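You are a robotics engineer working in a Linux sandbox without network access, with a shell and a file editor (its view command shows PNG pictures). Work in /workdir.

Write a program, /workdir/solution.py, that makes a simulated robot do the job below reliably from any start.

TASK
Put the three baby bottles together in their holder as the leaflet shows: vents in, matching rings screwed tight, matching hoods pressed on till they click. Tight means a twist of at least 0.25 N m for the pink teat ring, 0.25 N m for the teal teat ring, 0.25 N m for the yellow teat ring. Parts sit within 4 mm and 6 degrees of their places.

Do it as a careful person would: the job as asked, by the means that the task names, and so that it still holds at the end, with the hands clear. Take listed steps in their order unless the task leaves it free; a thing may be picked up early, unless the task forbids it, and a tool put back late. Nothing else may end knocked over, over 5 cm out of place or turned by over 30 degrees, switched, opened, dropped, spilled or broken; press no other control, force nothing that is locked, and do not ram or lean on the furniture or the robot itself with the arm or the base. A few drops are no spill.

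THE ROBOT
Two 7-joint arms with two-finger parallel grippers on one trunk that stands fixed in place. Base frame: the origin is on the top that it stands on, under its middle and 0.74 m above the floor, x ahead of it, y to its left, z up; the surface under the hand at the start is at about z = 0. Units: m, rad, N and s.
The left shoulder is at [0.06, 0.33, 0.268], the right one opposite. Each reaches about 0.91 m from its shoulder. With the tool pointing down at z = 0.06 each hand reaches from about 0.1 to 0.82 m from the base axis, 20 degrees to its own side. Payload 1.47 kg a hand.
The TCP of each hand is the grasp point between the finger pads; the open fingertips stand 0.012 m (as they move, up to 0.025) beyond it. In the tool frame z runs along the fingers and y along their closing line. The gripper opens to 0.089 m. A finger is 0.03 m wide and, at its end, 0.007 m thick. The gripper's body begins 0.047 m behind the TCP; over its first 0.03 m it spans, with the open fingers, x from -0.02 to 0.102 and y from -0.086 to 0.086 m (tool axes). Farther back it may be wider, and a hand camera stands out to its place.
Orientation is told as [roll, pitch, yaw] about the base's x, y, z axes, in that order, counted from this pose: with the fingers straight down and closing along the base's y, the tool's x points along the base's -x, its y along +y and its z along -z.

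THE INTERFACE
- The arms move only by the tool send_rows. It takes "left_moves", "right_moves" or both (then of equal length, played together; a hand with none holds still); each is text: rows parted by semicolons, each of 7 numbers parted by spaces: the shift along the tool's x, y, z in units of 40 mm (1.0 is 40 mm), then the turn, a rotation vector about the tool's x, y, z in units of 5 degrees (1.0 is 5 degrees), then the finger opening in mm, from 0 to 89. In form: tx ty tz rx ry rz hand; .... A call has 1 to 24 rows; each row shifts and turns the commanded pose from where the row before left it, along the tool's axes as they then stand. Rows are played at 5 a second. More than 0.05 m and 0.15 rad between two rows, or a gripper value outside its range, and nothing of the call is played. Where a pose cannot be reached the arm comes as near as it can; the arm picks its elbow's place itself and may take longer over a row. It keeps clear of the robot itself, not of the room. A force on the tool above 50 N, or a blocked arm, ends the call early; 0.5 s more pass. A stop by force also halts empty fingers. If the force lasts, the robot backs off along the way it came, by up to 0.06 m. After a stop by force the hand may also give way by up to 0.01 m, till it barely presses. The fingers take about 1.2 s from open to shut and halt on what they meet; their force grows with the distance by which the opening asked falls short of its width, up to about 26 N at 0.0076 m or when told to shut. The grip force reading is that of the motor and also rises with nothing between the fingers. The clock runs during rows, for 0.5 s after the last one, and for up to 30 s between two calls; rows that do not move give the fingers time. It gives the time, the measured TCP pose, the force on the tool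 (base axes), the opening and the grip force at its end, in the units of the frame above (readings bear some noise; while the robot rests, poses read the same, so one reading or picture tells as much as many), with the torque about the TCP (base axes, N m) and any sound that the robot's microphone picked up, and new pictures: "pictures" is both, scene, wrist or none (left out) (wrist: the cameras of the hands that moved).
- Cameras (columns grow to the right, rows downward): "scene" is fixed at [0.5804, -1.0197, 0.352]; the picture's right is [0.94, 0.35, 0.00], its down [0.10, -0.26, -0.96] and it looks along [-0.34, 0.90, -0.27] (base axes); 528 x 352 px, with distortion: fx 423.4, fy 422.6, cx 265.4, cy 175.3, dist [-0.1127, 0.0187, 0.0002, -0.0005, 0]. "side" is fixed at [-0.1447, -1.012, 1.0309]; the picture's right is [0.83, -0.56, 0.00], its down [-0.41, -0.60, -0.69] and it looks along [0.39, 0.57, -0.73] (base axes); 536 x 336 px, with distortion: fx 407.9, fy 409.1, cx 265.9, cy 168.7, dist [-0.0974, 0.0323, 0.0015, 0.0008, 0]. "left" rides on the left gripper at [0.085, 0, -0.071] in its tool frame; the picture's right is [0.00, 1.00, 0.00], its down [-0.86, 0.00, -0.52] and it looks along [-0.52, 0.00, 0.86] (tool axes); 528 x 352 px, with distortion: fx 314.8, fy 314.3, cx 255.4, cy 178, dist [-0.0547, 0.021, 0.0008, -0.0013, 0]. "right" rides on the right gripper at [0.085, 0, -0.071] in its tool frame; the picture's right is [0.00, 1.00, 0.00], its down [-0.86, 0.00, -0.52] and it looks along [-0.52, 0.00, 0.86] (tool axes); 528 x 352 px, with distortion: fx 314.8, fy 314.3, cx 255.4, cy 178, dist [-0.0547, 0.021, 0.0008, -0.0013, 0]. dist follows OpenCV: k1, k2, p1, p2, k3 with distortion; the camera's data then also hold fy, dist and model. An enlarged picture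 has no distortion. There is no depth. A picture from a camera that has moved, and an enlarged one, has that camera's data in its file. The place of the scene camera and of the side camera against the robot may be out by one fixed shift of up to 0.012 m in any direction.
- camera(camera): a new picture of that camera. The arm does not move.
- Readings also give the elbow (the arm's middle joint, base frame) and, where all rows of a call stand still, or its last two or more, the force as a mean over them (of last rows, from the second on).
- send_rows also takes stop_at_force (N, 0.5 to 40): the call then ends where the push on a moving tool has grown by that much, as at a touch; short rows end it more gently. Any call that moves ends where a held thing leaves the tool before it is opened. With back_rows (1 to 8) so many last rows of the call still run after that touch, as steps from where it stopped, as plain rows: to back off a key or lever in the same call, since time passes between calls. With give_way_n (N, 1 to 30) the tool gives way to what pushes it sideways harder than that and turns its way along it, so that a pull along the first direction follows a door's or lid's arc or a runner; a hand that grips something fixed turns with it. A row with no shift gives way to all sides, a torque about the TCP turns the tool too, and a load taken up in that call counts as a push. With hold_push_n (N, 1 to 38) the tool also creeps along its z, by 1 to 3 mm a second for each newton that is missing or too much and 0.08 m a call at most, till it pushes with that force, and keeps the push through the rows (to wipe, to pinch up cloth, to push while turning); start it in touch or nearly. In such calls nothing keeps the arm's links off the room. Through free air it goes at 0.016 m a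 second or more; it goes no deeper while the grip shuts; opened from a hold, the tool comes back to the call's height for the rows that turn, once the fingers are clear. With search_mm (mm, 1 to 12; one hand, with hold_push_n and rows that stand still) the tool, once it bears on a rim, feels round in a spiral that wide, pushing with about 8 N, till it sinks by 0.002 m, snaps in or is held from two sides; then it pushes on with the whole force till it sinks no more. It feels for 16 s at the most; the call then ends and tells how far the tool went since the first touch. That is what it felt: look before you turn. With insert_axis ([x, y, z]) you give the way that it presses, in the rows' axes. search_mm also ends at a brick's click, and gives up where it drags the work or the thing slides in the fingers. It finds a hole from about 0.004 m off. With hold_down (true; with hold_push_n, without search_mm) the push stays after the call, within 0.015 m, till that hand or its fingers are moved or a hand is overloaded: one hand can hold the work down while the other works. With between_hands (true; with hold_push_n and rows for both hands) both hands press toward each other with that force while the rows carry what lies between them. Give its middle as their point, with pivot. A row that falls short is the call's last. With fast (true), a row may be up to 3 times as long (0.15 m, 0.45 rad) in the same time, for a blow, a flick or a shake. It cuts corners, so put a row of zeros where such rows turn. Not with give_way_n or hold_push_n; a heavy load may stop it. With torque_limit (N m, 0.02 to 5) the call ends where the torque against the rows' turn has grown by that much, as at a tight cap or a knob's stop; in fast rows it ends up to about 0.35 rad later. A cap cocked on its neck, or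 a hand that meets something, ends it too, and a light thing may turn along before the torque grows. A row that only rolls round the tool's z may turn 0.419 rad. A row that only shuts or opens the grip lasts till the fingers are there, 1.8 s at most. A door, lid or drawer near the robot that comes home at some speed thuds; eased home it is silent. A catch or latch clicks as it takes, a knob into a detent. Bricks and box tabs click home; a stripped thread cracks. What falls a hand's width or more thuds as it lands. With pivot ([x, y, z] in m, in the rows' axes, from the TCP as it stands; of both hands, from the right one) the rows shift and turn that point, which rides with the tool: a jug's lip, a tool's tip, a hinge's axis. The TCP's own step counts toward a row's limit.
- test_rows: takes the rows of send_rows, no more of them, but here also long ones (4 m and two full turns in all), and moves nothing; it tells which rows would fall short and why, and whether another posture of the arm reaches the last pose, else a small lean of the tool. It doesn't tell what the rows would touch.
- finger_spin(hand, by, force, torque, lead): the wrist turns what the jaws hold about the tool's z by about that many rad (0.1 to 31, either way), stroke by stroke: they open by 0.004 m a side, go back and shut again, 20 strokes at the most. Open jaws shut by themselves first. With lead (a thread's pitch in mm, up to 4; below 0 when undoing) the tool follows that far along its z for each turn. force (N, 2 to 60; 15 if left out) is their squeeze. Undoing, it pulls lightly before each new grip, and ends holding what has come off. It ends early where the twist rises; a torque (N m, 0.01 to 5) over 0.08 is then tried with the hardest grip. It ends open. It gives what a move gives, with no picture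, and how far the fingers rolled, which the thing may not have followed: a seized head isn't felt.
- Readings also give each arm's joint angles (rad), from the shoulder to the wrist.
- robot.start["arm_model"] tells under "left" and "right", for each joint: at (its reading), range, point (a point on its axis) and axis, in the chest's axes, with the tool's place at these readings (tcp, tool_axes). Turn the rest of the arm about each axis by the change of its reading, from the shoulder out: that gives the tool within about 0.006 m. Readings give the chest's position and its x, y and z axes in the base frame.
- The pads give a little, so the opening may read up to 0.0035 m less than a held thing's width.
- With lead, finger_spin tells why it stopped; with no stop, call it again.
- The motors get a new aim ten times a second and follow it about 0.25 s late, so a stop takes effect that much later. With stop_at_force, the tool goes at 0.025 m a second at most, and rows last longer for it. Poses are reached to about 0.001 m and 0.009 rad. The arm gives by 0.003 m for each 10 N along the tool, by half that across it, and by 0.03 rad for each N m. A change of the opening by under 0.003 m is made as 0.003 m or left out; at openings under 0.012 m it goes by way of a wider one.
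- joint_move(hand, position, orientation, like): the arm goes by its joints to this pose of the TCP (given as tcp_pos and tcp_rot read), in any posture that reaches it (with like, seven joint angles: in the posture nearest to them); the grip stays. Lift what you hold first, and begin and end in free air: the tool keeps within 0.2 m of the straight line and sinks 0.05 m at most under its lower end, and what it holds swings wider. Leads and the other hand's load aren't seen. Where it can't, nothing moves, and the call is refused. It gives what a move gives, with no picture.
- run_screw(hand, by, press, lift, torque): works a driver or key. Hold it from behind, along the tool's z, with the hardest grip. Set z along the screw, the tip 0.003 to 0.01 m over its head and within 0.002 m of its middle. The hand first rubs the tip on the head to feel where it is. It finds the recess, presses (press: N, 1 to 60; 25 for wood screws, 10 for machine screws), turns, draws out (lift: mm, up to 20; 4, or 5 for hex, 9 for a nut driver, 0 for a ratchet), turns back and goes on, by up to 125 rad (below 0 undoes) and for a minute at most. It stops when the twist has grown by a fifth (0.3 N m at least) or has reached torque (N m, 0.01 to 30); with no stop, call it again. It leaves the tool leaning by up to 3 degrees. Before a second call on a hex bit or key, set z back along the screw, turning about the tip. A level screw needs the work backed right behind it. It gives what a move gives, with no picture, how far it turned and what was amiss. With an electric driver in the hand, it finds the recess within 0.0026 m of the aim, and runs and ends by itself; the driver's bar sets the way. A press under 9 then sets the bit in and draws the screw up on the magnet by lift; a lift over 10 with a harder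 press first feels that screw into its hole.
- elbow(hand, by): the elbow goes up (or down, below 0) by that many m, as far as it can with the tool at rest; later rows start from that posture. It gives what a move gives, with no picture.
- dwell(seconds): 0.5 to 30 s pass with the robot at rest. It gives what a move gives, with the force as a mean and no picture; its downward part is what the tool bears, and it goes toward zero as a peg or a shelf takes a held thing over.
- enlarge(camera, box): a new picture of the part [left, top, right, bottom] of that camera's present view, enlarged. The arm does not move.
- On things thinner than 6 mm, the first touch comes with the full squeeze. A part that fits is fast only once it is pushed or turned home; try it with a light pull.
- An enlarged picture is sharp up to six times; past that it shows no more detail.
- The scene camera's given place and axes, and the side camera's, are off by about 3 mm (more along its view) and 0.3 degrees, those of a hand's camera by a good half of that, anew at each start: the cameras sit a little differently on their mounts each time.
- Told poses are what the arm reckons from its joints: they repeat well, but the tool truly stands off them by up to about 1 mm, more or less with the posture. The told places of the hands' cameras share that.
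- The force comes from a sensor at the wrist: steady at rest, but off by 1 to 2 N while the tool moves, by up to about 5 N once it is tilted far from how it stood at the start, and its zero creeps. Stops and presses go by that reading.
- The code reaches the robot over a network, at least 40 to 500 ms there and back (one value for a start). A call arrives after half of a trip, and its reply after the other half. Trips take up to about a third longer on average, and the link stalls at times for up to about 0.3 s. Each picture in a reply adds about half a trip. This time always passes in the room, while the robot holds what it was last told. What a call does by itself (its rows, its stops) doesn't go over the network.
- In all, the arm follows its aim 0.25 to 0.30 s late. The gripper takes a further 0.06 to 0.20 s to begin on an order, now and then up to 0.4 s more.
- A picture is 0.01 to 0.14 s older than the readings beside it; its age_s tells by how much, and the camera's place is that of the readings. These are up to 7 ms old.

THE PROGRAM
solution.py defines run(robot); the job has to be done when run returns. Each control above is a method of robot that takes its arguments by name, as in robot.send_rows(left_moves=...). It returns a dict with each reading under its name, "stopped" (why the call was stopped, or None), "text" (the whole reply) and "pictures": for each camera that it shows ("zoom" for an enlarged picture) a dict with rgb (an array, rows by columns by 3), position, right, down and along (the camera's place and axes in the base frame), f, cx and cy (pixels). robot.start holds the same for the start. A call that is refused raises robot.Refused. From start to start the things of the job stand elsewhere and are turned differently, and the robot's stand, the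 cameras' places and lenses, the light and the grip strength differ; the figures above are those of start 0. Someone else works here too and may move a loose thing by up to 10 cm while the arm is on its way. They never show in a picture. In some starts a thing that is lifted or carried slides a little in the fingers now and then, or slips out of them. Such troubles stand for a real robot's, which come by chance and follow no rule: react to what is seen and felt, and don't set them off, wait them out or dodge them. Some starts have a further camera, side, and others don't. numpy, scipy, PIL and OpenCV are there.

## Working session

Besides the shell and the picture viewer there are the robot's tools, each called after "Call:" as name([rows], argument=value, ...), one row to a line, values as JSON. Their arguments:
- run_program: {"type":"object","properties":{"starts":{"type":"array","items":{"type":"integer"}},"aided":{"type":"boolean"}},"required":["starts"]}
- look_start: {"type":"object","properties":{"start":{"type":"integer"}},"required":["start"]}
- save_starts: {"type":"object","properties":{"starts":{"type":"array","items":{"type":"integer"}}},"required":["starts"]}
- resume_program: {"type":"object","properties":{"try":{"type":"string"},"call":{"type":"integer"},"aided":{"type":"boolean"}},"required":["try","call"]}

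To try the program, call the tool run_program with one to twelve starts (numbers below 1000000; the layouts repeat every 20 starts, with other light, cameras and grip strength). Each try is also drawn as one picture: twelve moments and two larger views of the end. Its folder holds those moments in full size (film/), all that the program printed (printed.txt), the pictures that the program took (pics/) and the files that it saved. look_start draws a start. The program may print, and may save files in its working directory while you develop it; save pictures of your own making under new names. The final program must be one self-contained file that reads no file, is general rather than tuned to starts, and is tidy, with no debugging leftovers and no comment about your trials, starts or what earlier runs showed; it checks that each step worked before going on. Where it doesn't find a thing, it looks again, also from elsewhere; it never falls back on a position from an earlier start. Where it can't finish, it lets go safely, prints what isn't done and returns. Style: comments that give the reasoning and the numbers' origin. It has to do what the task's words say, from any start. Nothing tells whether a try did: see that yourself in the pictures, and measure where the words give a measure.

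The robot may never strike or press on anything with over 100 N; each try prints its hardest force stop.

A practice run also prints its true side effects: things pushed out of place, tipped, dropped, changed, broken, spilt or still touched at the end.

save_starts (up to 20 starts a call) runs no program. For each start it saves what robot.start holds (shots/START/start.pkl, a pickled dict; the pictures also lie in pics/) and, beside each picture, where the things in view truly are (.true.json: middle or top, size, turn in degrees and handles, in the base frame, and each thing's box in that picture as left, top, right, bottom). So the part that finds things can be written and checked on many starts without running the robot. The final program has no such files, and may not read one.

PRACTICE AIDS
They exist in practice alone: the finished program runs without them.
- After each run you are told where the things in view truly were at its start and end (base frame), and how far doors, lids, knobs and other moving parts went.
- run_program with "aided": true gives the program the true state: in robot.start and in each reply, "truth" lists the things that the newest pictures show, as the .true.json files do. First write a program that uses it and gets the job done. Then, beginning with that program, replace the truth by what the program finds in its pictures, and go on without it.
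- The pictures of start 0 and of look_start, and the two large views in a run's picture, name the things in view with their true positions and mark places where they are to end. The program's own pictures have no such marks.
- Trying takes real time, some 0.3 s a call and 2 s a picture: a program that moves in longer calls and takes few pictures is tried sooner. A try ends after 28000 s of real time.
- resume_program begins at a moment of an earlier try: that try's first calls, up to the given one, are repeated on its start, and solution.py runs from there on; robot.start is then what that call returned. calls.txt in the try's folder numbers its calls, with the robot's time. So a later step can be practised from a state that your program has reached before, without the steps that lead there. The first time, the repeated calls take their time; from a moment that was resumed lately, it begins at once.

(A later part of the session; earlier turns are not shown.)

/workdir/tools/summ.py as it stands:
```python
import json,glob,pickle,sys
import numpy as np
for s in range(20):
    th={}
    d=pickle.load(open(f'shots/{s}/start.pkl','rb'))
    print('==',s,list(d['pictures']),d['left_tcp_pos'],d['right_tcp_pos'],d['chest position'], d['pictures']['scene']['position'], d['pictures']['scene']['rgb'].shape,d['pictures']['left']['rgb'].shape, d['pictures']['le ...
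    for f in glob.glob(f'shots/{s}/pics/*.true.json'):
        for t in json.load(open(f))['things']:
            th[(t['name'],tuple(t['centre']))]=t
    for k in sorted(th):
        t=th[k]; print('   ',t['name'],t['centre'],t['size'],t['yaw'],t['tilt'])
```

View /workdir/out/m1.png

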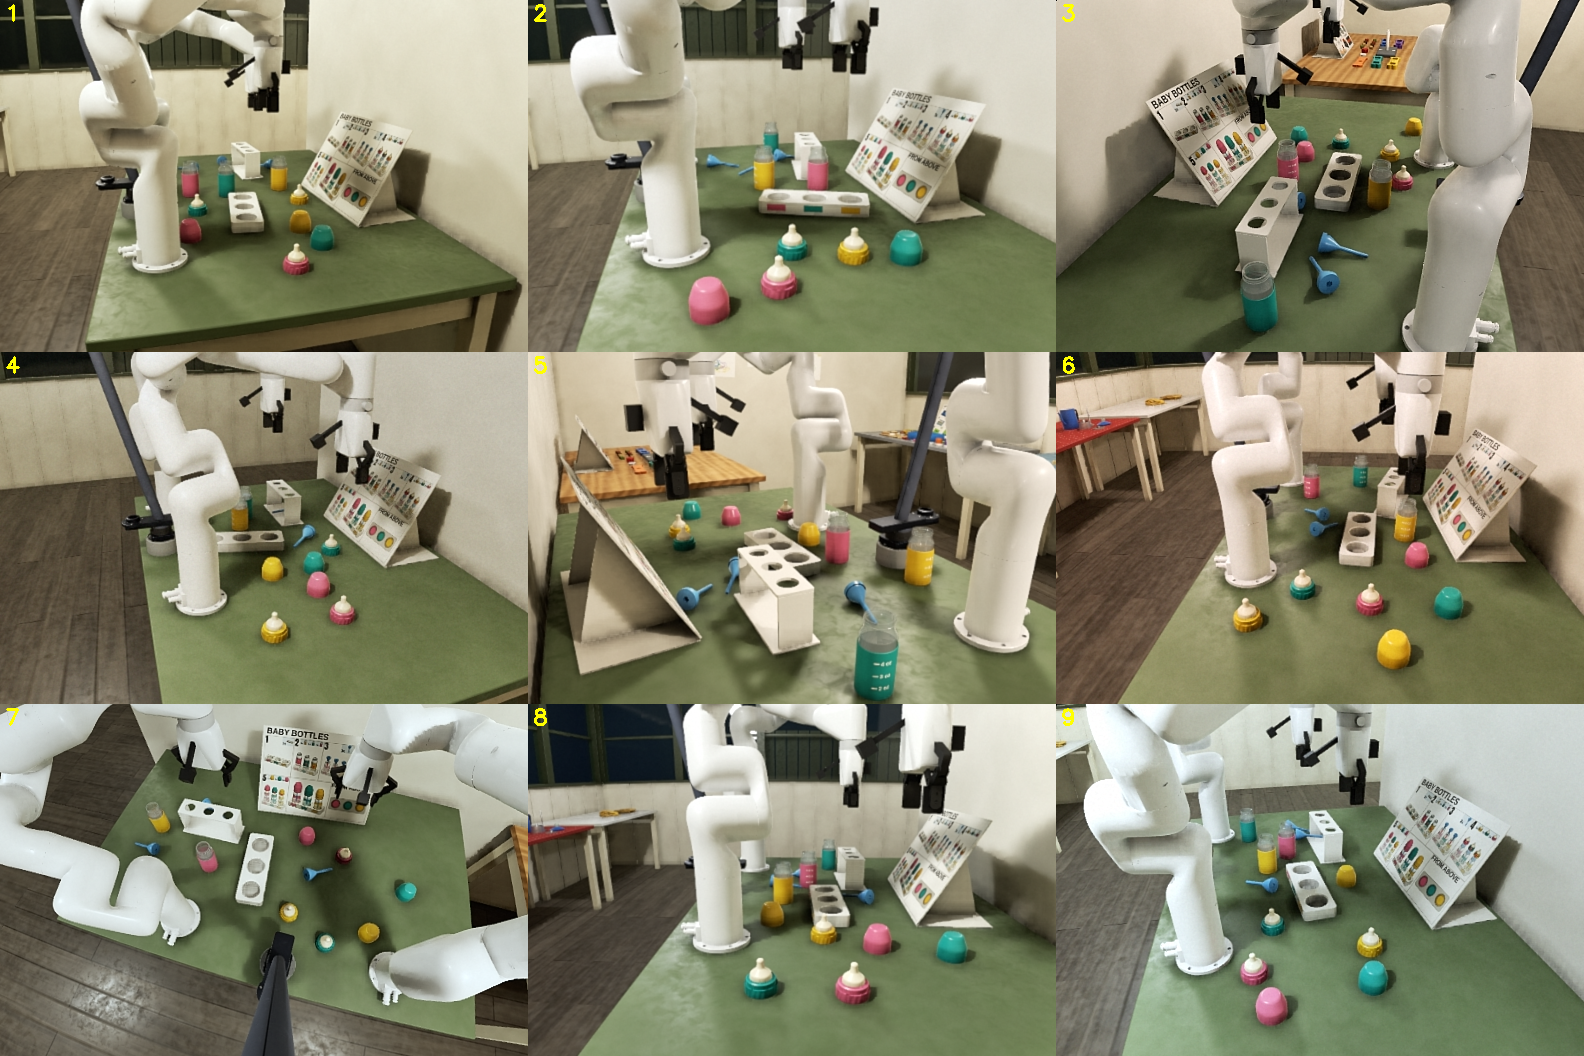

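```bash
cd /workdir; python3 -c "import matplotlib; print(matplotlib.__version__)"; cat > tools/lay.py <<'E'
import json,glob,pickle,sys,cv2
import numpy as np
def things(s):
    th={}
    for f in glob.glob(f'shots/{s}/pics/*.true.json'):
        for t in json.load(open(f))['things']:
            th[(t['name'],tuple(t['centre']))]=t
    return list(th.values())
COL={'pink':(180,105,255),'teal':(160,160,0),'yellow':(0,200,230)}
def draw(s,S=330):
    W,H=int(1.4*S),int(0.9*S)
    im=np.full((H,W,3),255,np.uint8)
    P=lambda x,y:(int((0.7-y)*S),int((0.8-x)*S))
    for y in(.33,-.33): cv2.circle(im,P(.06,y),int(.063*S),(0,0,0),1)
    cv2.circle(im,P(0,0),3,(0,0,0),-1)
    th=things(s)
    for t in th:
        x,y,z=t['centre'];n=t['name'];a=np.radians(t['yaw'])
        if n in('bottle holder','vent stand','leaflet'):
            u=np.array([np.cos(a),np.sin(a)]);v=np.array([-u[1],u[0]])
            pts=[P(*(np.array([x,y])+i*u*t['size'][0]/2+j*v*t['size'][1]/2)) for i,j in((1,1),(1,-1),(-1,-1),(-1,1))]
            cv2.polylines(im,[np.array(pts)],True,(0,0,0) if n!='vent stand' else (255,0,0),1)
            cv2.line(im,P(x,y),P(*(np.array([x,y])-v*t['size'][1]/2)),(0,0,255),1)
        elif n=='vent tube':
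            cv2.circle(im,P(x,y),int(.05*S),(255,150,0),1); cv2.circle(im,P(x,y),3,(255,150,0),-1)
        else:
            c=COL[n.split()[0]]
            cv2.circle(im,P(x,y),int(.028*S),c,-1)
            cv2.putText(im,'H' if 'hood' in n else 'R' if 'ring' in n else 'B',(P(x,y)[0]-5,P(x,y)[1]+5),0,.45,(0,0,0),1)
    cv2.putText(im,f'{s} n={len(th)}',(5,20),0,.6,(0,0,0),2)
    cv2.rectangle(im,(0,0),(W-1,H-1),(0,0,0),1)
    return im
if __name__=='__main__':
    ims=[draw(s) for s in range(20)]
    cv2.imwrite('out/lay.png',np.vstack([np.hstack(ims[i:i+4]) for i in range(0,20,4)]))
E
python3 tools/lay.py; python3 tools/summ.py | tail -160 | grep -E "==|vent|holder|leaflet"
```

```text
== 10 ['scene', 'right', 'left', 'side'] [0.4625, 0.0118, 0.2772] [0.4424, -0.4636, 0.2633] [-0.0002, -0.0003, 0.2682] [ 0.1333 -0.9897  0.5465] (352, 528, 3) (352, 528, 3) 314.8
    bottle holder [0.307, -0.135, 0.016] [0.256, 0.084, 0.032] -92.0 0
    leaflet [0.672, -0.111, 0.133] [0.42, 0.193, 0.265] -86.0 0
    vent stand [0.416, 0.142, 0.052] [0.22, 0.084, 0.103] -92.0 0
    vent tube [0.299, 0.055, 0.013] [0.042, 0.042, 0.103] -174.0 80
    vent tube [0.383, 0.012, 0.013] [0.042, 0.042, 0.103] 92.0 80
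    vent tube [0.488, -0.034, 0.013] [0.042, 0.042, 0.103] -80.0 79
== 11 ['scene', 'right', 'left', 'side'] [0.4112, 0.2135, 0.3243] [0.4354, -0.1567, 0.281] [0.0001, -0.0, 0.268] [0.0861 0.9007 0.4335] (352, 528, 3) (352, 528, 3) 314.8
    bottle holder [0.244, 0.009, 0.016] [0.256, 0.084, 0.032] -22.0 0
    leaflet [0.659, 0.066, 0.133] [0.42, 0.193, 0.265] -94.0 0
    vent stand [0.415, 0.25, 0.052] [0.22, 0.084, 0.103] -90.0 0
    vent tube [0.205, 0.267, 0.013] [0.042, 0.042, 0.103] -29.0 79
    vent tube [0.452, 0.194, 0.015] [0.042, 0.042, 0.103] 112.0 82
    vent tube [0.473, 0.395, 0.013] [0.042, 0.042, 0.103] -102.0 79
== 12 ['scene', 'right', 'left', 'side'] [0.3792, 0.0976, 0.3289] [0.3681, -0.28, 0.3213] [-0.0002, -0.0001, 0.2681] [ 0.5126 -0.9442  0.5212] (352, 528, 3) (352, 528, 3) 314.8
    bottle holder [0.235, -0.058, 0.016] [0.256, 0.084, 0.032] 158.0 0
    leaflet [0.627, -0.016, 0.133] [0.42, 0.193, 0.265] -86.0 0
    vent stand [0.314, 0.243, 0.052] [0.22, 0.084, 0.103] -95.0 0
    vent tube [0.274, 0.3, 0.015] [0.042, 0.042, 0.103] -82.0 82
    vent tube [0.297, 0.363, 0.057] [0.042, 0.042, 0.103] -122.0 10
    vent tube [0.449, 0.296, 0.013] [0.042, 0.042, 0.103] 20.0 79
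== 13 ['scene', 'right', 'left', 'side'] [0.5378, -0.0187, 0.2519] [0.4122, -0.5093, 0.3133] [0.0001, -0.0001, 0.2681] [ 0.6363 -0.9471  0.5276] (352, 528, 3) (352, 528, 3) 314.8
    bottle holder [0.306, -0.123, 0.016] [0.256, 0.084, 0.032] -87.0 0
    leaflet [0.662, -0.233, 0.133] [0.42, 0.193, 0.265] -88.0 0
    vent stand [0.379, 0.149, 0.052] [0.22, 0.084, 0.103] -90.0 0
    vent tube [0.306, 0.086, 0.016] [0.042, 0.042, 0.103] 96.0 76
    vent tube [0.413, -0.069, 0.013] [0.042, 0.042, 0.103] 139.0 79
    vent tube [0.497, -0.029, 0.013] [0.042, 0.042, 0.103] 15.0 79
== 14 ['scene', 'right', 'left', 'side'] [0.4185, 0.4148, 0.3452] [0.4628, 0.0037, 0.3052] [-0.0, 0.0001, 0.2681] [-0.0929  0.0099  0.7768] (352, 528, 3) (352, 528, 3) 314.8
    bottle holder [0.332, 0.096, 0.016] [0.256, 0.084, 0.032] -89.0 0
    leaflet [0.674, 0.131, 0.133] [0.42, 0.193, 0.265] -87.0 0
    vent stand [0.382, 0.394, 0.052] [0.22, 0.084, 0.103] -89.0 0
    vent tube [0.229, 0.132, 0.013] [0.042, 0.042, 0.103] -128.0 79
    vent tube [0.431, 0.517, 0.013] [0.042, 0.042, 0.103] 91.0 80
    vent tube [0.466, 0.358, 0.013] [0.042, 0.042, 0.103] 138.0 80
== 15 ['scene', 'right', 'left', 'side'] [0.5332, -0.008, 0.2663] [0.3147, -0.4531, 0.2934] [-0.0001, -0.0001, 0.268] [ 0.547  -0.9663  0.5615] (352, 528, 3) (352, 528, 3) 314.8
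    bottle holder [0.134, -0.037, 0.016] [0.256, 0.084, 0.032] 84.0 0
    leaflet [0.563, -0.094, 0.133] [0.42, 0.193, 0.265] -85.0 0
    vent stand [0.349, 0.185, 0.052] [0.22, 0.084, 0.103] -100.0 0
    vent tube [0.284, -0.156, 0.013] [0.042, 0.042, 0.103] 94.0 79
    vent tube [0.341, 0.334, 0.013] [0.042, 0.042, 0.103] -38.0 79
    vent tube [0.358, -0.007, 0.013] [0.042, 0.042, 0.103] -36.0 80
== 16 ['scene', 'right', 'left', 'side'] [0.5296, -0.0043, 0.2725] [0.4118, -0.4364, 0.2557] [-0.0001, 0.0, 0.2682] [0.5977 0.8514 0.4822] (352, 528, 3) (352, 528, 3) 314.8
    bottle holder [0.29, -0.171, 0.016] [0.256, 0.084, 0.032] 96.0 0
    leaflet [0.635, -0.199, 0.133] [0.42, 0.193, 0.265] -96.0 0
    vent stand [0.397, 0.134, 0.052] [0.22, 0.084, 0.103] -91.0 0
    vent tube [0.121, 0.153, 0.013] [0.042, 0.042, 0.103] -128.0 80
    vent tube [0.271, 0.325, 0.013] [0.042, 0.042, 0.103] -177.0 79
    vent tube [0.526, 0.135, 0.013] [0.042, 0.042, 0.103] 105.0 80
== 17 ['scene', 'right', 'left', 'side'] [0.552, 0.3392, 0.2513] [0.3651, -0.1416, 0.3074] [0.0002, 0.0001, 0.2682] [0.128  0.9797 0.4651] (352, 528, 3) (352, 528, 3) 314.8
    bottle holder [0.341, -0.014, 0.016] [0.256, 0.084, 0.032] 99.0 0
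    leaflet [0.658, 0.014, 0.133] [0.42, 0.193, 0.265] -92.0 0
    vent stand [0.415, 0.3, 0.052] [0.22, 0.084, 0.103] -90.0 0
    vent tube [0.118, 0.453, 0.013] [0.042, 0.042, 0.103] -143.0 79
    vent tube [0.396, 0.489, 0.013] [0.042, 0.042, 0.103] -40.0 79
    vent tube [0.462, -0.024, 0.013] [0.042, 0.042, 0.103] 88.0 79
== 18 ['scene', 'right', 'left', 'side'] [0.449, 0.2086, 0.2952] [0.4313, -0.1696, 0.2909] [0.0001, 0.0, 0.268] [ 0.0061 -0.9297  0.4818] (352, 528, 3) (352, 528, 3) 314.8
    bottle holder [0.209, -0.065, 0.016] [0.256, 0.084, 0.032] 55.0 0
    leaflet [0.669, 0.016, 0.133] [0.42, 0.193, 0.265] -92.0 0
    vent stand [0.415, 0.25, 0.052] [0.22, 0.084, 0.103] -90.0 0
    vent tube [0.283, 0.171, 0.013] [0.042, 0.042, 0.103] -128.0 79
    vent tube [0.417, 0.085, 0.013] [0.042, 0.042, 0.103] -97.0 79
    vent tube [0.511, 0.003, 0.013] [0.042, 0.042, 0.103] -58.0 79
== 19 ['scene', 'right', 'left', 'side'] [0.3892, 0.0449, 0.2966] [0.3678, -0.2816, 0.3175] [0.0001, 0.0, 0.2681] [0.5706 0.7272 0.478 ] (352, 528, 3) (352, 528, 3) 314.8
    bottle holder [0.321, -0.133, 0.016] [0.256, 0.084, 0.032] -88.0 0
    leaflet [0.669, -0.201, 0.133] [0.42, 0.193, 0.265] -92.0 0
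    vent stand [0.444, 0.176, 0.052] [0.22, 0.084, 0.103] -82.0 0
    vent tube [0.174, 0.059, 0.013] [0.042, 0.042, 0.103] 123.0 79
    vent tube [0.287, 0.062, 0.013] [0.042, 0.042, 0.103] -29.0 79
    vent tube [0.44, 0.298, 0.013] [0.042, 0.042, 0.103] -92.0 79Traceback (most recent call last):
  File "<string>", line 1, in <module>
    import matplotlib; print(matplotlib.__version__)
    ^^^^^^^^^^^^^^^^^
ModuleNotFoundError: No module named 'matplotlib'
```

View /workdir/out/lay.png

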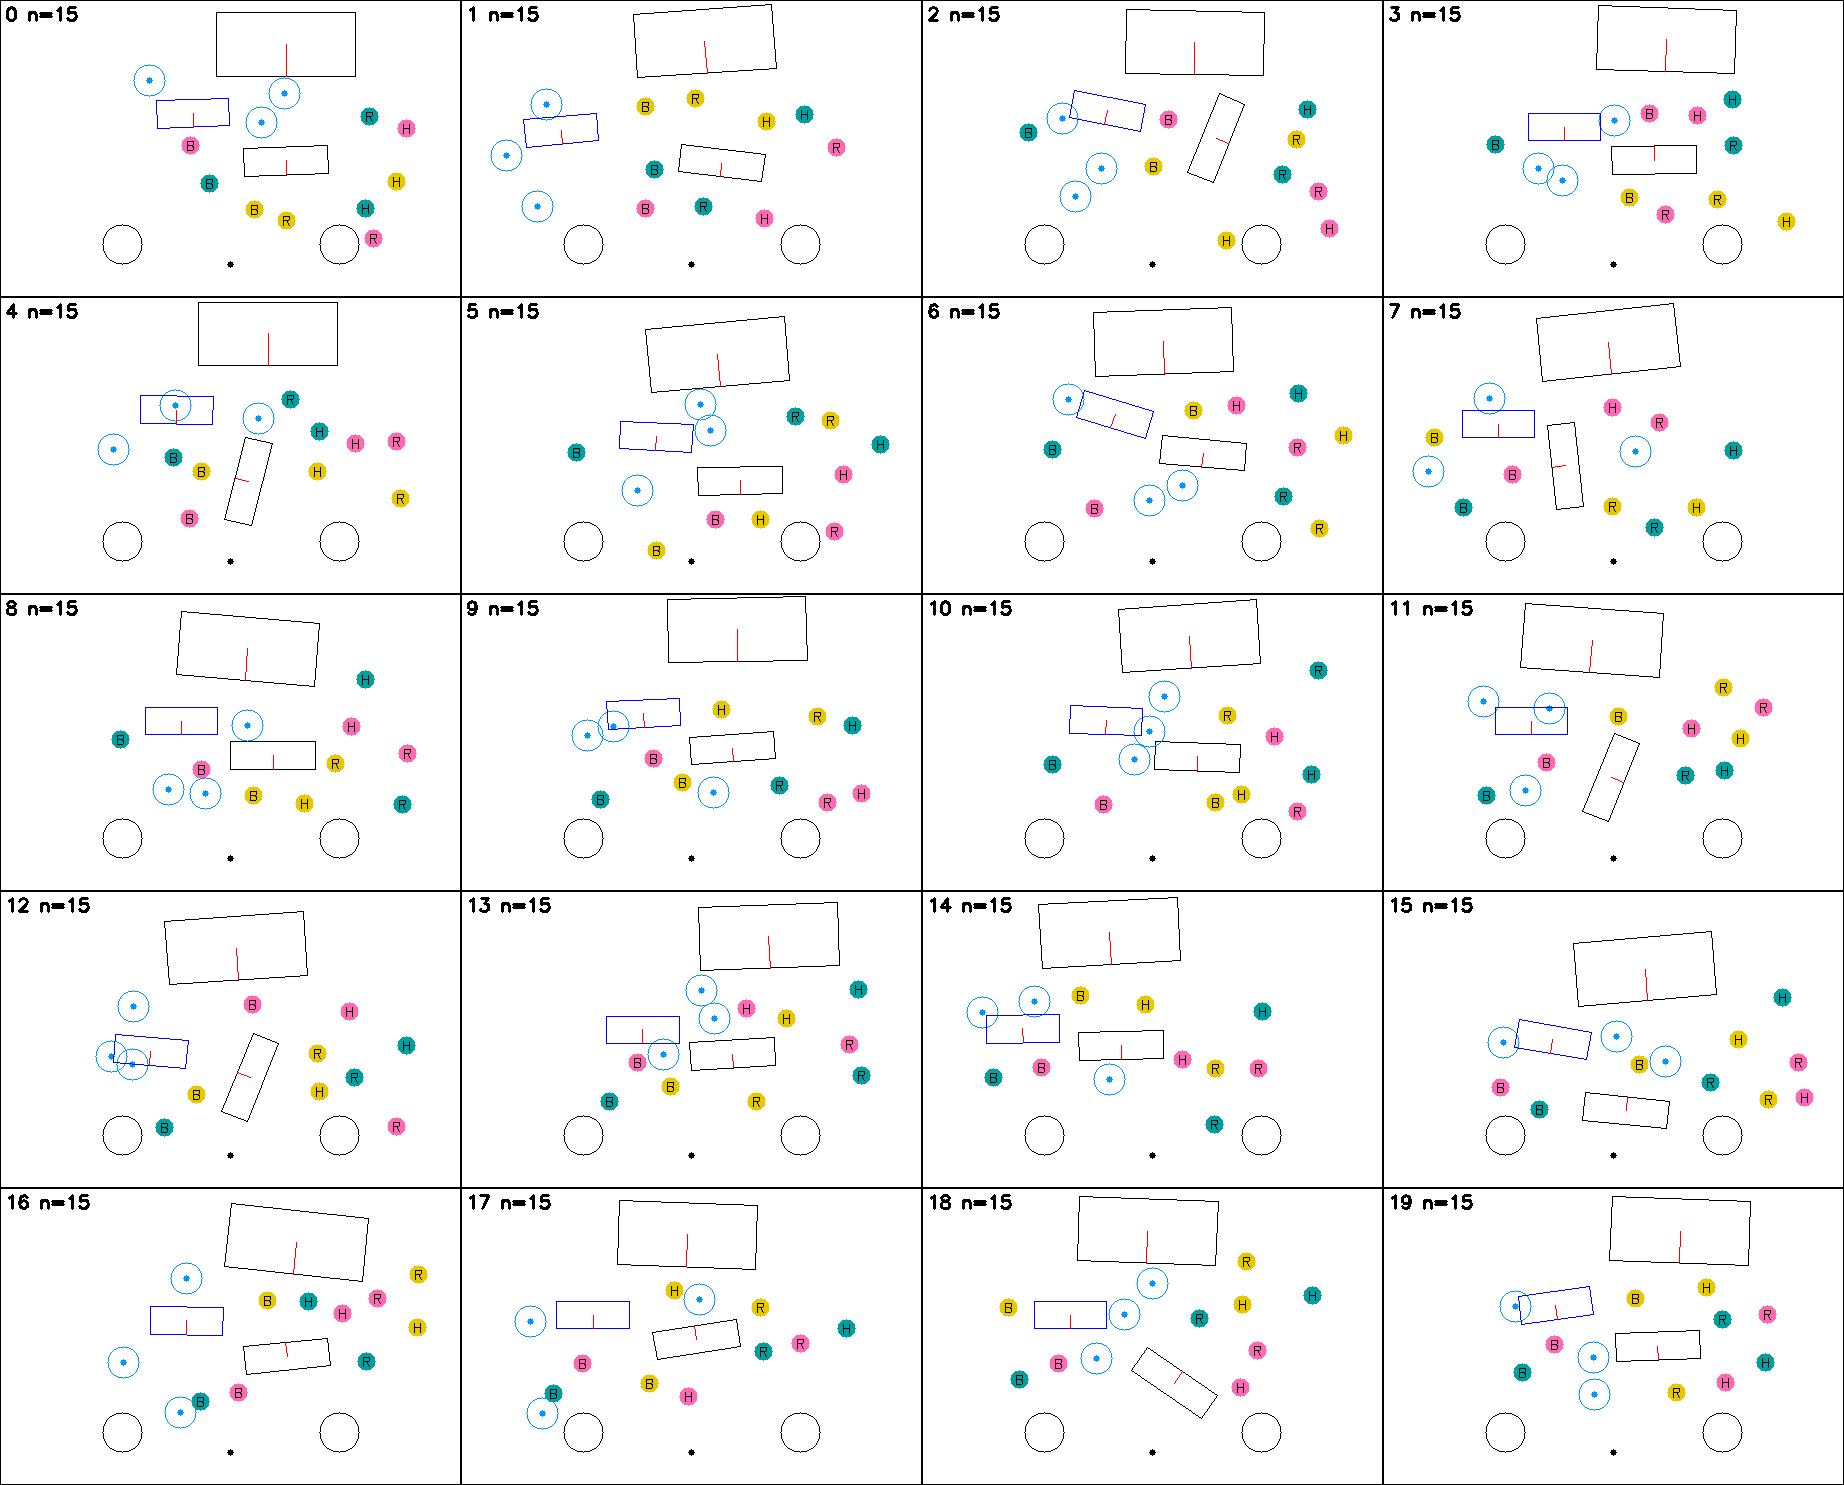

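View /workdir/out/m2.png

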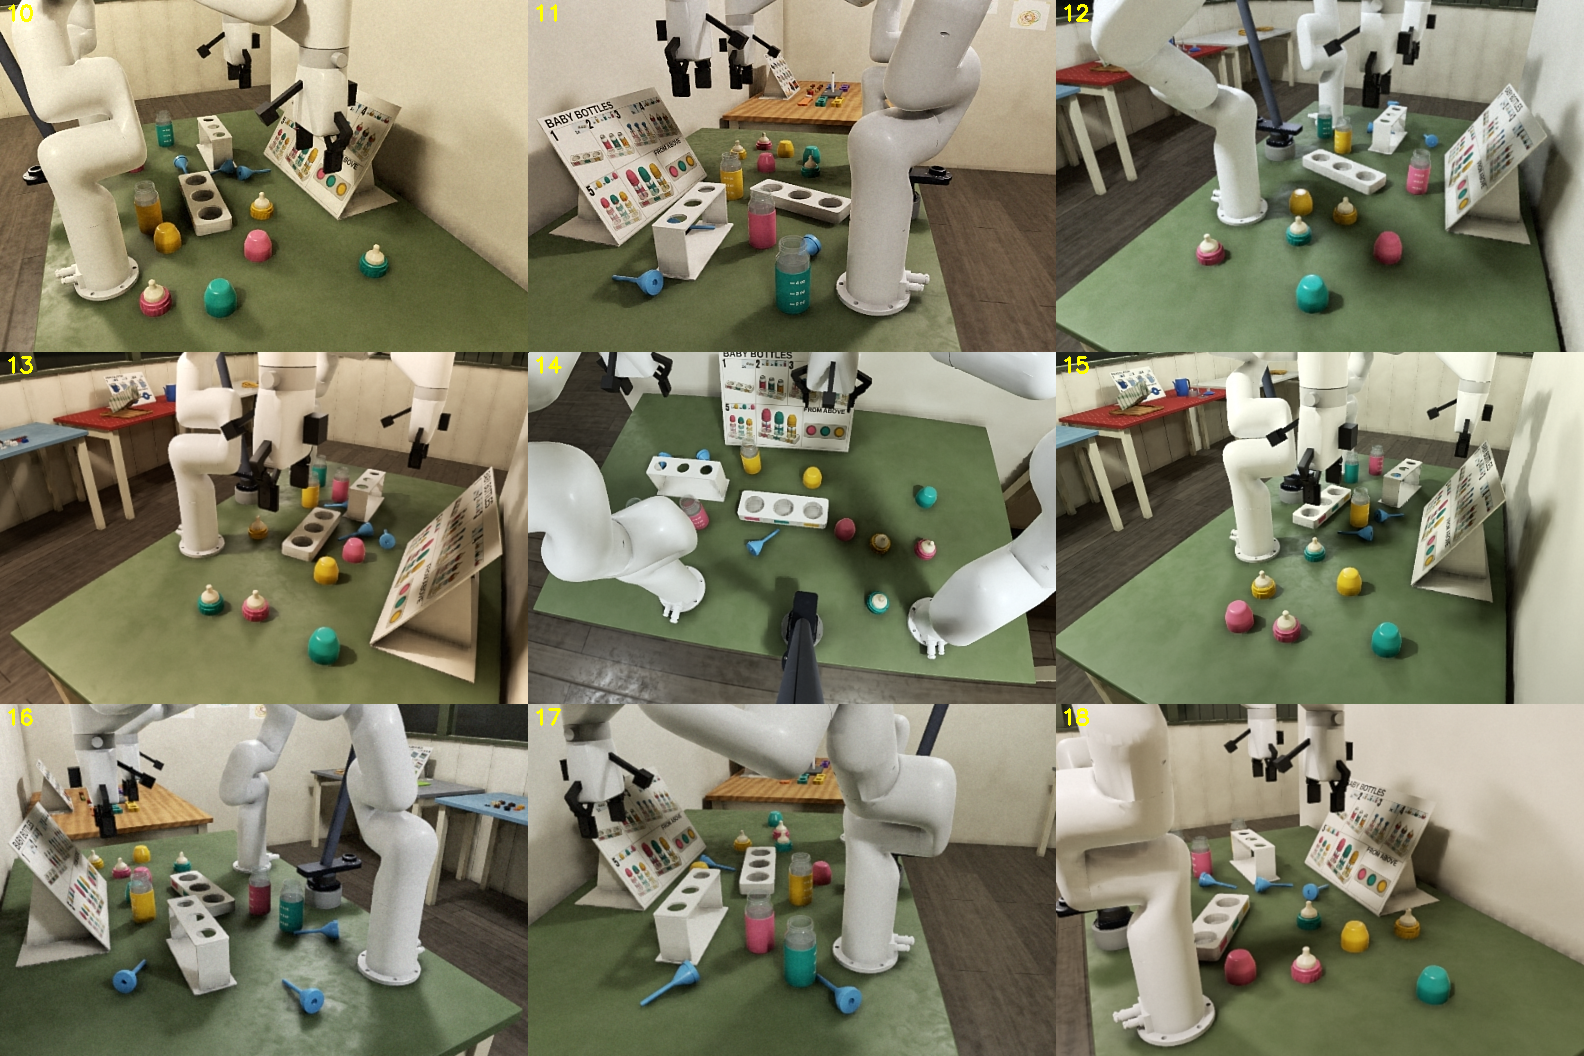

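```bash
cd /workdir; cat > tools/base0.py <<'E'
import numpy as np, cv2, pickle
from scipy.spatial.transform import Rotation as Rot
R0=np.diag([-1.,1,-1])
def rpy2R(r): return Rot.from_euler('xyz',r).as_matrix()@R0
def R2rpy(R): return Rot.from_matrix(R@R0.T).as_euler('xyz')
def Rz(a): return Rot.from_euler('z',a).as_matrix()
def Ry(a): return Rot.from_euler('y',a).as_matrix()
def Rx(a): return Rot.from_euler('x',a).as_matrix()
class B:
    def __init__(s,robot):
        s.r=robot; s.s=robot.start; s.op={h:s.s[h+'_opening']*1000 for h in('left','right')}; s.n=0
    def pose(s,h): return np.array(s.s[h+'_tcp_pos']),rpy2R(s.s[h+'_tcp_rot'])
    def show(s,h,tag=''):
        d=s.s; print(tag,'t',d['t'],h,d[h+'_tcp_pos'],d[h+'_tcp_rot'],'F',d[h+'_wrist_force'],'T',d[h+'_torque'],'op',d[h+'_opening'],d[h+'_grasp_force'],'q',d[h+'_joint angles'],'stop',d['stopped'])
    def move(s,h,p,R=None,op=None,step=.04,rstep=.14,**kw):
        p0,Ra=s.pose(h)
        if R is None: R=Ra
        if op is not None: s.op[h]=op
        p=np.array(p,float); rv=Rot.from_matrix(Ra.T@R).as_rotvec()
        n=max(1,int(np.ceil(max(np.linalg.norm(p-p0)/step,np.linalg.norm(rv)/rstep))))
        rows=[];Rc=Ra
        for i in range(n):
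            d=Rc.T@(p-p0)/n
            rows.append(' '.join('%.5f'%v for v in [*(d/.04),*(np.degrees(rv/n)/5),s.op[h]]))
            Rc=Rc@Rot.from_rotvec(rv/n).as_matrix()
        for i in range(0,n,24):
            s.s=s.r.send_rows(**{h+'_moves':';'.join(rows[i:i+24])},**kw)
            if s.s['stopped']: break
        s.show(h,'move')
        return s.s
    def look(s,h,target,dist,az,el):
        "camera at dist from target, seen from azimuth az, elevation el"
        a=-np.array([np.cos(el)*np.cos(az),np.cos(el)*np.sin(az),np.sin(el)])
        r=np.array([-np.sin(az+np.pi),np.cos(az+np.pi),0]); d=np.cross(r,a)*-1
        d=np.cross(a,r)
        Ct=np.array([[0,1,0],[-.856,0,-.517],[-.517,0,.856]]).T
        R=np.array([r,d,a]).T@Ct.T
        R=Rot.from_matrix(R).as_matrix()
        p=np.array(target)-a*dist-R@np.array([.085,0,-.071])
        return s.move(h,p,R)
    def save(s,d,name,cam):
        p=d['pictures'][cam]; cv2.imwrite(name+'.png',p['rgb'][:,:,::-1]); pickle.dump(p,open(name+'.pkl','wb'))
E
cat tools/base0.py > solution.py; cat >> solution.py <<'E'
def run(robot):
    b=B(robot)
    print([m for m in dir(robot) if not m.startswith('_')])
    b.move('left',[.35,.2,.3])
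    b.move('right',[.42,-.17,.3],Ry(-.5)@R0)
    print(b.s['text'])
    d=robot.camera(camera='right'); b.save(d,'a0','right'); print(d['text'])
    d=robot.enlarge(camera='right',box=[100,40,420,250]); b.save(d,'a1','zoom'); print(d['text'],{k:v for k,v in d['pictures']['zoom'].items() if k!='rgb'},d['pictures']['zoom']['rgb'].shape)
    b.move('right',[.36,-.17,.26],Ry(-.4)@R0)
    d=robot.camera(camera='right'); b.save(d,'a2','right')
    b.move('right',[.42,-.17,.2],R0)
    d=robot.camera(camera='right'); b.save(d,'a3','right')
    b.move('right',[.25,-.17,.2],R0)
    d=robot.camera(camera='right'); b.save(d,'a4','right')
    for i,bx in enumerate([[100,200,190,260],[240,240,360,320],[310,130,410,200],[320,180,410,240],[210,135,310,200],[395,90,528,200],[395,190,528,300]]):
        d=robot.enlarge(camera='scene',box=bx); b.save(d,'z%d'%i,'zoom')
E
```

```text
(no output)
```

Call:
run_program(starts=[0], aided=true)

```text
start 0: the program ran to its end; ended at 10 s after 17 calls; force stops 0; side effects: none; picture: runs/002_start0/film.png
truly, at the start (base frame, m): bottle holder middle [0.313, -0.167, 0.016], turned -88.0 degrees; pink bottle middle [0.358, 0.124, 0.059], turned 72.0 degrees; vent tube middle [0.555, 0.246, 0.013], turned -32.0 degrees; teal bottle middle [0.243, 0.066, 0.059], turned 41.0 degrees; vent tube middle [0.43, -0.093, 0.013], turned 143.0 degrees; yellow bottle middle [0.165, -0.072, 0.059], turned 65.0 degrees; vent tube middle [0.517, -0.163, 0.013], turned -169.0 degrees; pink teat ring middle [0.076, -0.432, 0.031], turned -81.0 degrees; pink bottle hood middle [0.411, -0.531, 0.026], turned 150.0 degrees; teal teat ring middle [0.446, -0.421, 0.031], turned 90.0 degrees; teal bottle hood middle [0.169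, -0.407, 0.026], turned -88.0 degrees; yellow teat ring middle [0.133, -0.169, 0.031], turned -109.0 degrees; yellow bottle hood middle [0.25, -0.503, 0.026], turned 56.0 degrees; vent stand middle [0.457, 0.115, 0.052], turned -88.0 degrees; leaflet middle [0.666, -0.167, 0.133], turned -90.0 degrees
truly, at the end (base frame, m): bottle holder middle [0.313, -0.167, 0.016], turned -88.0 degrees; pink bottle middle [0.358, 0.124, 0.059], turned 72.0 degrees; vent tube middle [0.555, 0.246, 0.013], turned -32.0 degrees; teal bottle middle [0.243, 0.066, 0.059], turned 41.0 degrees; vent tube middle [0.43, -0.093, 0.013], turned 143.0 degrees; yellow bottle middle [0.165, -0.072, 0.059], turned 65.0 degrees; vent tube middle [0.517, -0.163, 0.013], turned -169.0 degrees; pink teat ring middle [0.076, -0.432, 0.031], turned -81.0 degrees; pink bottle hood middle [0.411, -0.531, 0.026], turned 150.0 degrees; teal teat ring middle [0.446, -0.421, 0.031], turned 90.0 degrees; teal bottle hood middle [0.169, -0.407, 0.026], turned -88.0 degrees; yellow teat ring middle [0.133, -0.169, 0.031], turned -109.0 degrees; yellow bottle hood middle [0.25, -0.503, 0.026], turned 56.0 degrees; vent stand middle [0.457, 0.115, 0.052], turned -88.0 degrees; leaflet middle [0.666, -0.167, 0.133], turned -90.0 degrees
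['Refused', 'start']
move t 2.6 left [0.3495, 0.1995, 0.3003] [0.0, 0.0, 0.0] F [0.1, -0.3, -0.2] T [0.03, 0.02, 0.01] op 0.089 0.1 q [0.405, -0.553, 0.014, 2.34, 0.007, 1.356, -2.726] stop None
move t 4.6 right [0.4191, -0.17, 0.2996] [-0.005, -0.494, 0.001] F [-0.1, -0.2, -0.4] T [0.06, -0.05, 0.02] op 0.089 0.2 q [-0.674, -1.122, 0.881, 2.491, 0.864, 1.087, 2.93] stop None
t: 4.6
left_tcp_pos: [0.3496, 0.1994, 0.3002]
left_tcp_rot: [0.0, 0.0, 0.0]
left_wrist_force: [0.0, -0.2, -0.1]
left_torque: [0.02, 0.01, 0.01]
left_opening: 0.089
left_grasp_force: 0.0
left_joint angles: [0.405, -0.553, 0.014, 2.34, 0.007, 1.356, -2.726]
left_elbow: [-0.041, 0.3721, 0.5449]
right_tcp_pos: [0.4191, -0.17, 0.2996]
right_tcp_rot: [-0.005, -0.494, 0.001]
right_wrist_force: [-0.1, -0.2, -0.4]
right_torque: [0.06, -0.05, 0.02]
right_opening: 0.089
right_grasp_force: 0.2
right_joint angles: [-0.674, -1.122, 0.881, 2.491, 0.864, 1.087, 2.93]
right_elbow: [-0.11, -0.1429, 0.425]
right joints allow a turn about the tool's z of: [0.175, -6.283]
chest position: [-0.0, 0.0001, 0.268]
chest axes: [[1.0, 0.0, 0.0], [0.0, 1.0, 0.0], [0.0, 0.0, 1.0]]
taken
1.61 times; it has an f, cx and cy of its own {'position': array([ 0.3103, -0.1692,  0.3214]), 'right': array([-6.0e-04,  1.0e+00,  2.5e-03]), 'down': array([ 0.5054, -0.0018,  0.8629]), 'along': array([ 0.8629,  0.0017, -0.5054]), 'f': 508.0, 'cx': 255.5, 'cy': 232.2, 'age_s': 0.016} (354, 528, 3)
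move t 5.8 right [0.3606, -0.1707, 0.2601] [0.003, -0.407, 0.0] F [0.2, -0.5, 0.2] T [0.06, 0.04, 0.04] op 0.089 0.1 q [-0.517, -1.239, 0.846, 2.637, 0.853, 1.187, 2.983] stop None
move t 7.0 right [0.4206, -0.1686, 0.1996] [-0.002, 0.005, 0.002] F [-0.1, 0.2, 0.3] T [-0.02, -0.02, 0.0] op 0.089 0.0 q [-1.025, -0.808, 1.21, 2.292, 0.775, 1.307, 2.932] stop None
move t 8.7 right [0.2497, -0.1704, 0.1998] [0.008, -0.012, 0.002] F [0.0, 0.0, -0.3] T [0.0, 0.01, 0.0] op 0.089 0.1 q [-0.501, -1.384, 0.852, 2.697, 0.848, 1.67, 2.971] stop None
```

```bash
cd /workdir; ls runs/002_start0 runs/002_start0/pics; cat runs/002_start0/calls.txt | cut -c1-150 | head -8; cat > tools/cat.py <<'E'
import cv2,sys,numpy as np
# cat.py out ncol scale files...
out,nc,sc=sys.argv[1],int(sys.argv[2]),float(sys.argv[3])
ims=[cv2.imread(f) for f in sys.argv[4:]]
ims=[cv2.resize(i,None,fx=sc,fy=sc,interpolation=cv2.INTER_CUBIC if sc>1 else cv2.INTER_AREA) for i in ims]
H=max(i.shape[0] for i in ims);W=max(i.shape[1] for i in ims)
ims=[np.pad(i,((0,H-i.shape[0]),(0,W-i.shape[1]),(0,0))) for i in ims]
while len(ims)%nc: ims.append(np.zeros_like(ims[0]))
cv2.imwrite(out,np.vstack([np.hstack(ims[i:i+nc]) for i in range(0,len(ims),nc)]))
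E
cd runs/002_start0; python3 ../../tools/cat.py ../../out/a.png 2 1.5 a0.png a2.png a3.png a4.png;  python3 ../../tools/cat.py ../../out/b.png 3 1 z?.png
```

```text
runs/002_start0:
a0.pkl
a0.png
a1.pkl
a1.png
a2.pkl
a2.png
a3.pkl
a3.png
a4.pkl
a4.png
calls.txt
film
film.png
pics
printed.txt
solution.py
z0.pkl
z0.png
z1.pkl
z1.png
z2.pkl
z2.png
z3.pkl
z3.png
z4.pkl
z4.png
z5.pkl
z5.png
z6.pkl
z6.png

runs/002_start0/pics:
000_left.json
000_left.png
000_right.json
000_right.png
000_scene.json
000_scene.png
000_side.json
000_side.png
003_right.json
003_right.png
004_zoom.json
004_zoom.png
007_right.json
007_right.png
009_right.json
009_right.png
011_right.json
011_right.png
012_zoom.json
012_zoom.png
013_zoom.json
013_zoom.png
014_zoom.json
014_zoom.png
015_zoom.json
015_zoom.png
016_zoom.json
016_zoom.png
017_zoom.json
017_zoom.png
018_zoom.json
018_zoom.png
1 2.6 s send_rows
2 4.6 s send_rows
3 4.6 s camera
4 4.7 s enlarge
5 5.8 s send_rows
6 5.8 s camera
7 7.0 s send_rows
8 7.1 s camera
```

View /workdir/out/a.png

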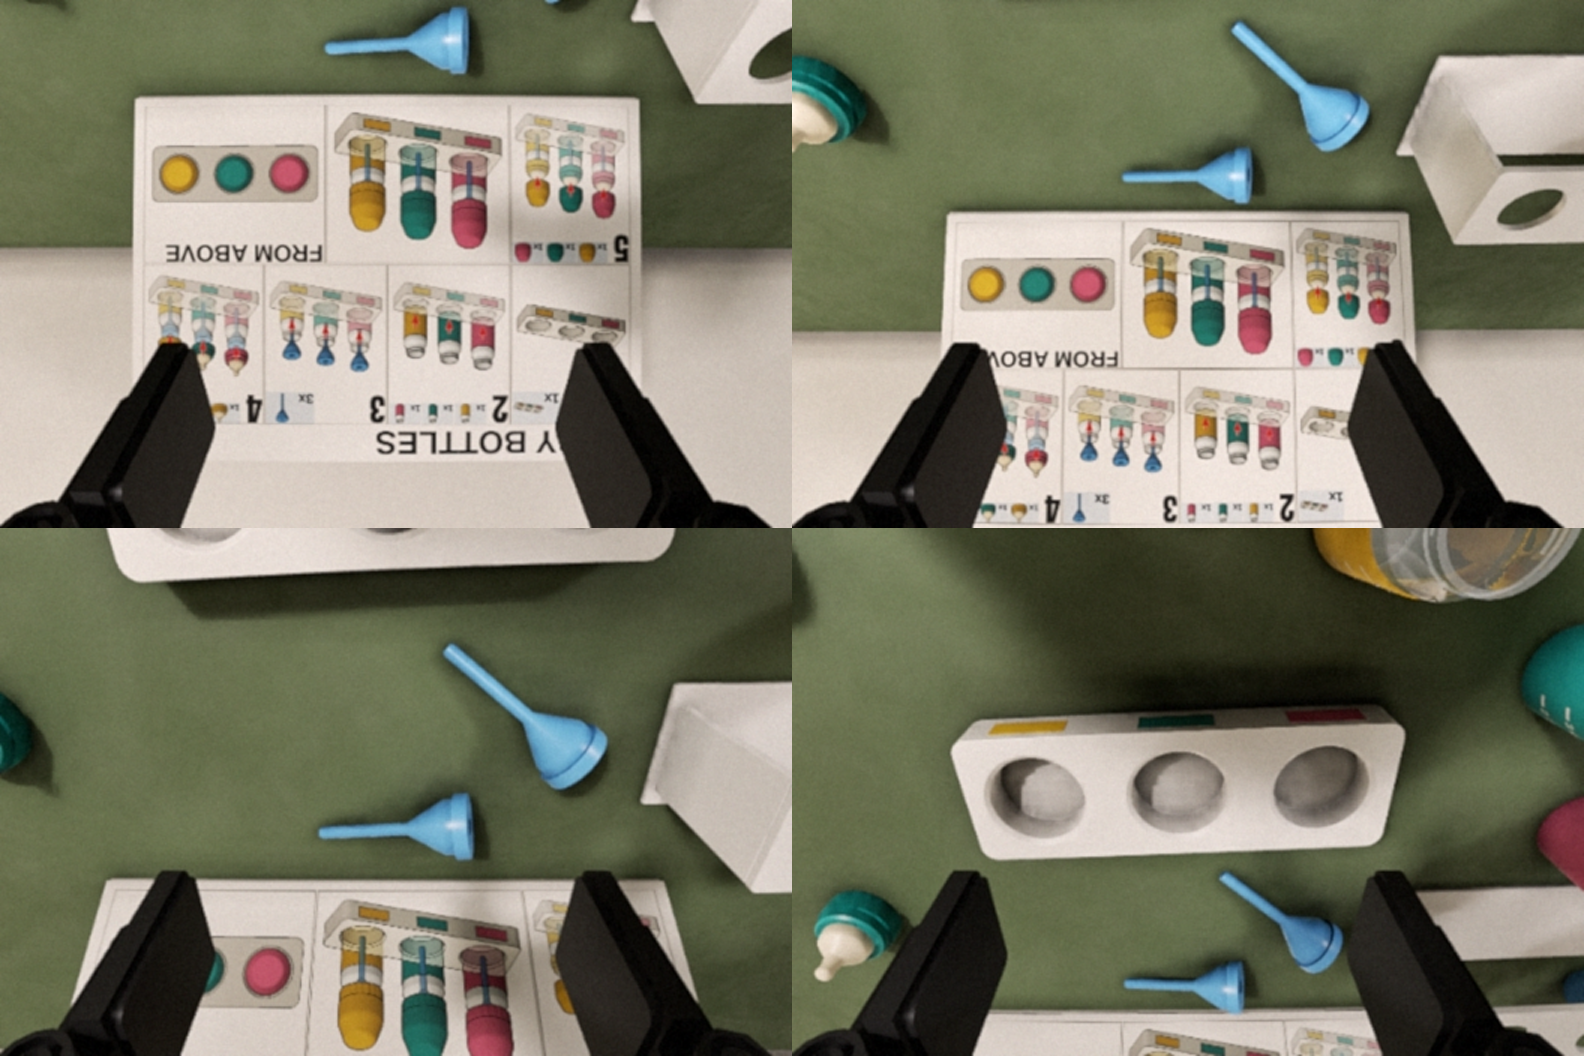

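View /workdir/out/b.png

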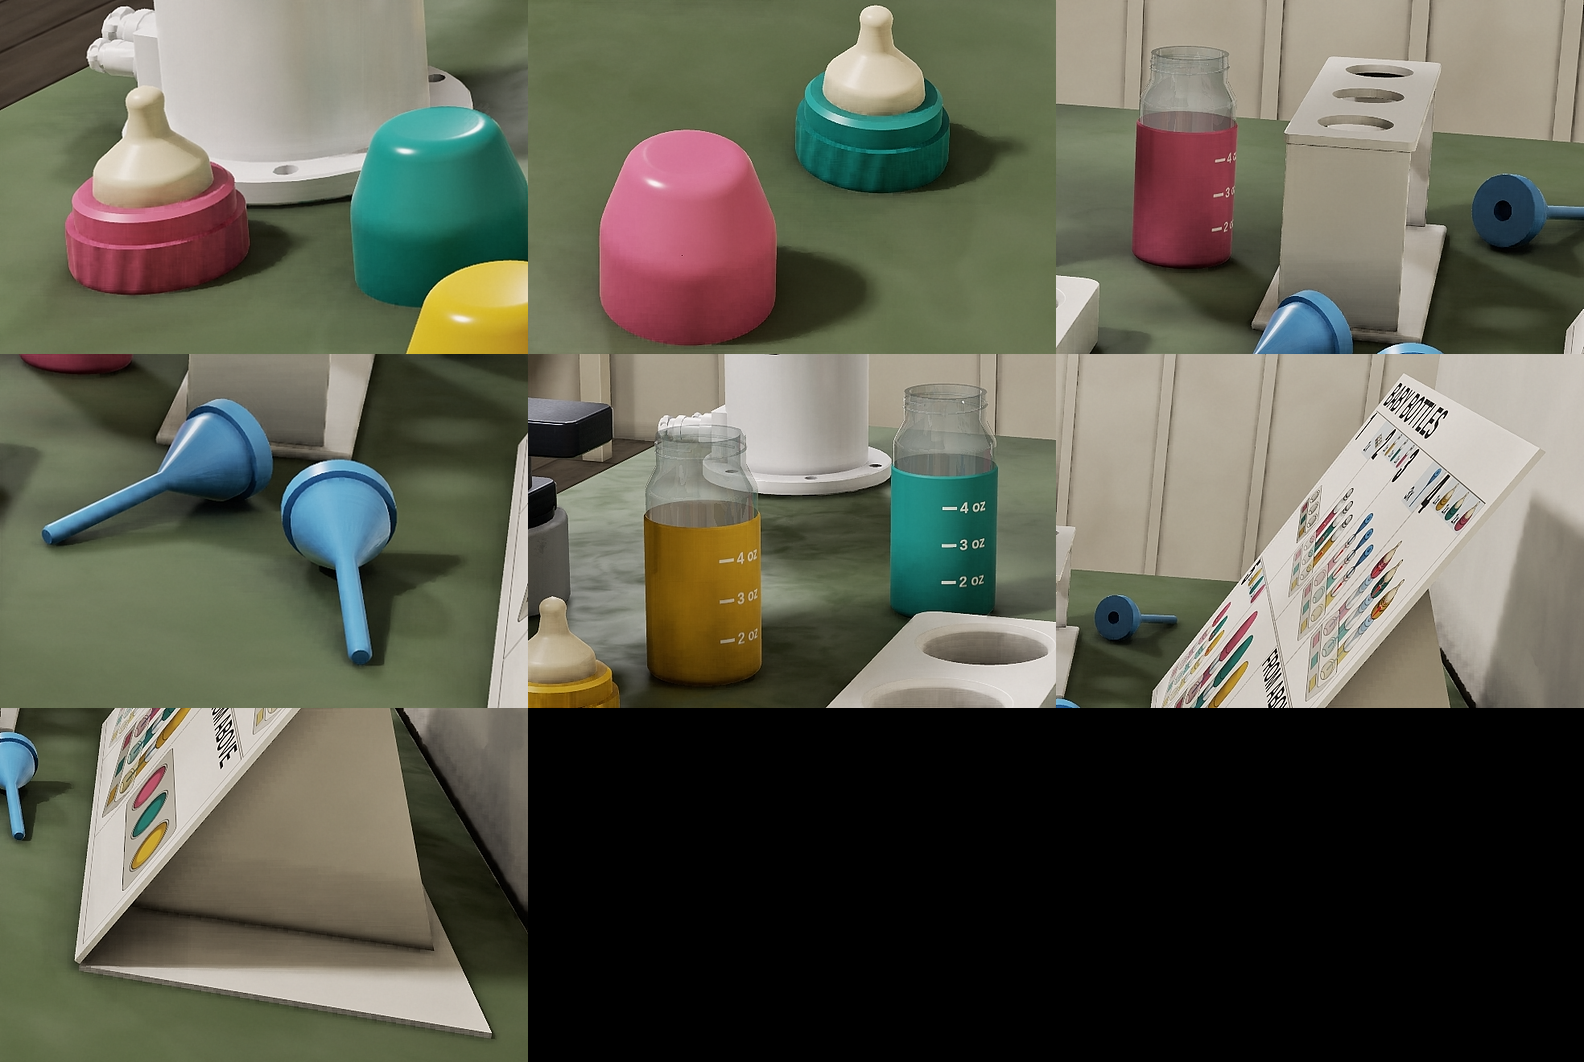

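```bash
cd /workdir; cat tools/base0.py > solution.py; cat >> solution.py <<'E'
def proj(c,p):
    d=np.array(p)-c['position']; return np.array([c['cx']+c['f']*(d@c['right'])/(d@c['along']),c['cy']+c['f']*(d@c['down'])/(d@c['along'])])
def run(robot):
    b=B(robot)
    c=robot.start['pictures']['scene']
    b.move('left',[.35,.3,.3])
    P=np.array([.36,-.38,.12])
    az=np.arctan2(*(P-c['position'])[[1,0]])
    k=0
    for yaw,op in((az-np.pi/2,89),(az-np.pi,89),(az-np.pi,57),(az-np.pi,0)):
        b.move('right',P,Rz(yaw)@R0,op=op); b.move('right',P,Rz(yaw)@R0,op=op);b.s=robot.dwell(seconds=1)
        for dz,h in((.04,55),(.14,110)):
            u=proj(c,P+[0,0,dz]); u[1]=max(u[1],h)
            d=robot.enlarge(camera='scene',box=[u[0]-1.5*h,u[1]-h,u[0]+1.5*h,u[1]+h]); d['pictures']['zoom']['tcp']=b.pose('right'); b.save(d,'g%d'%k,'zoom'); k+=1
    b.move('right',[.27,-.167,.15],R0,op=89)
    d=robot.camera(camera='right'); b.save(d,'h0','right')
    b.move('right',[.36,-.167,.15],Ry(.54)@R0)
    d=robot.camera(camera='right'); b.save(d,'h1','right')
E
```

```text
(no output)
```

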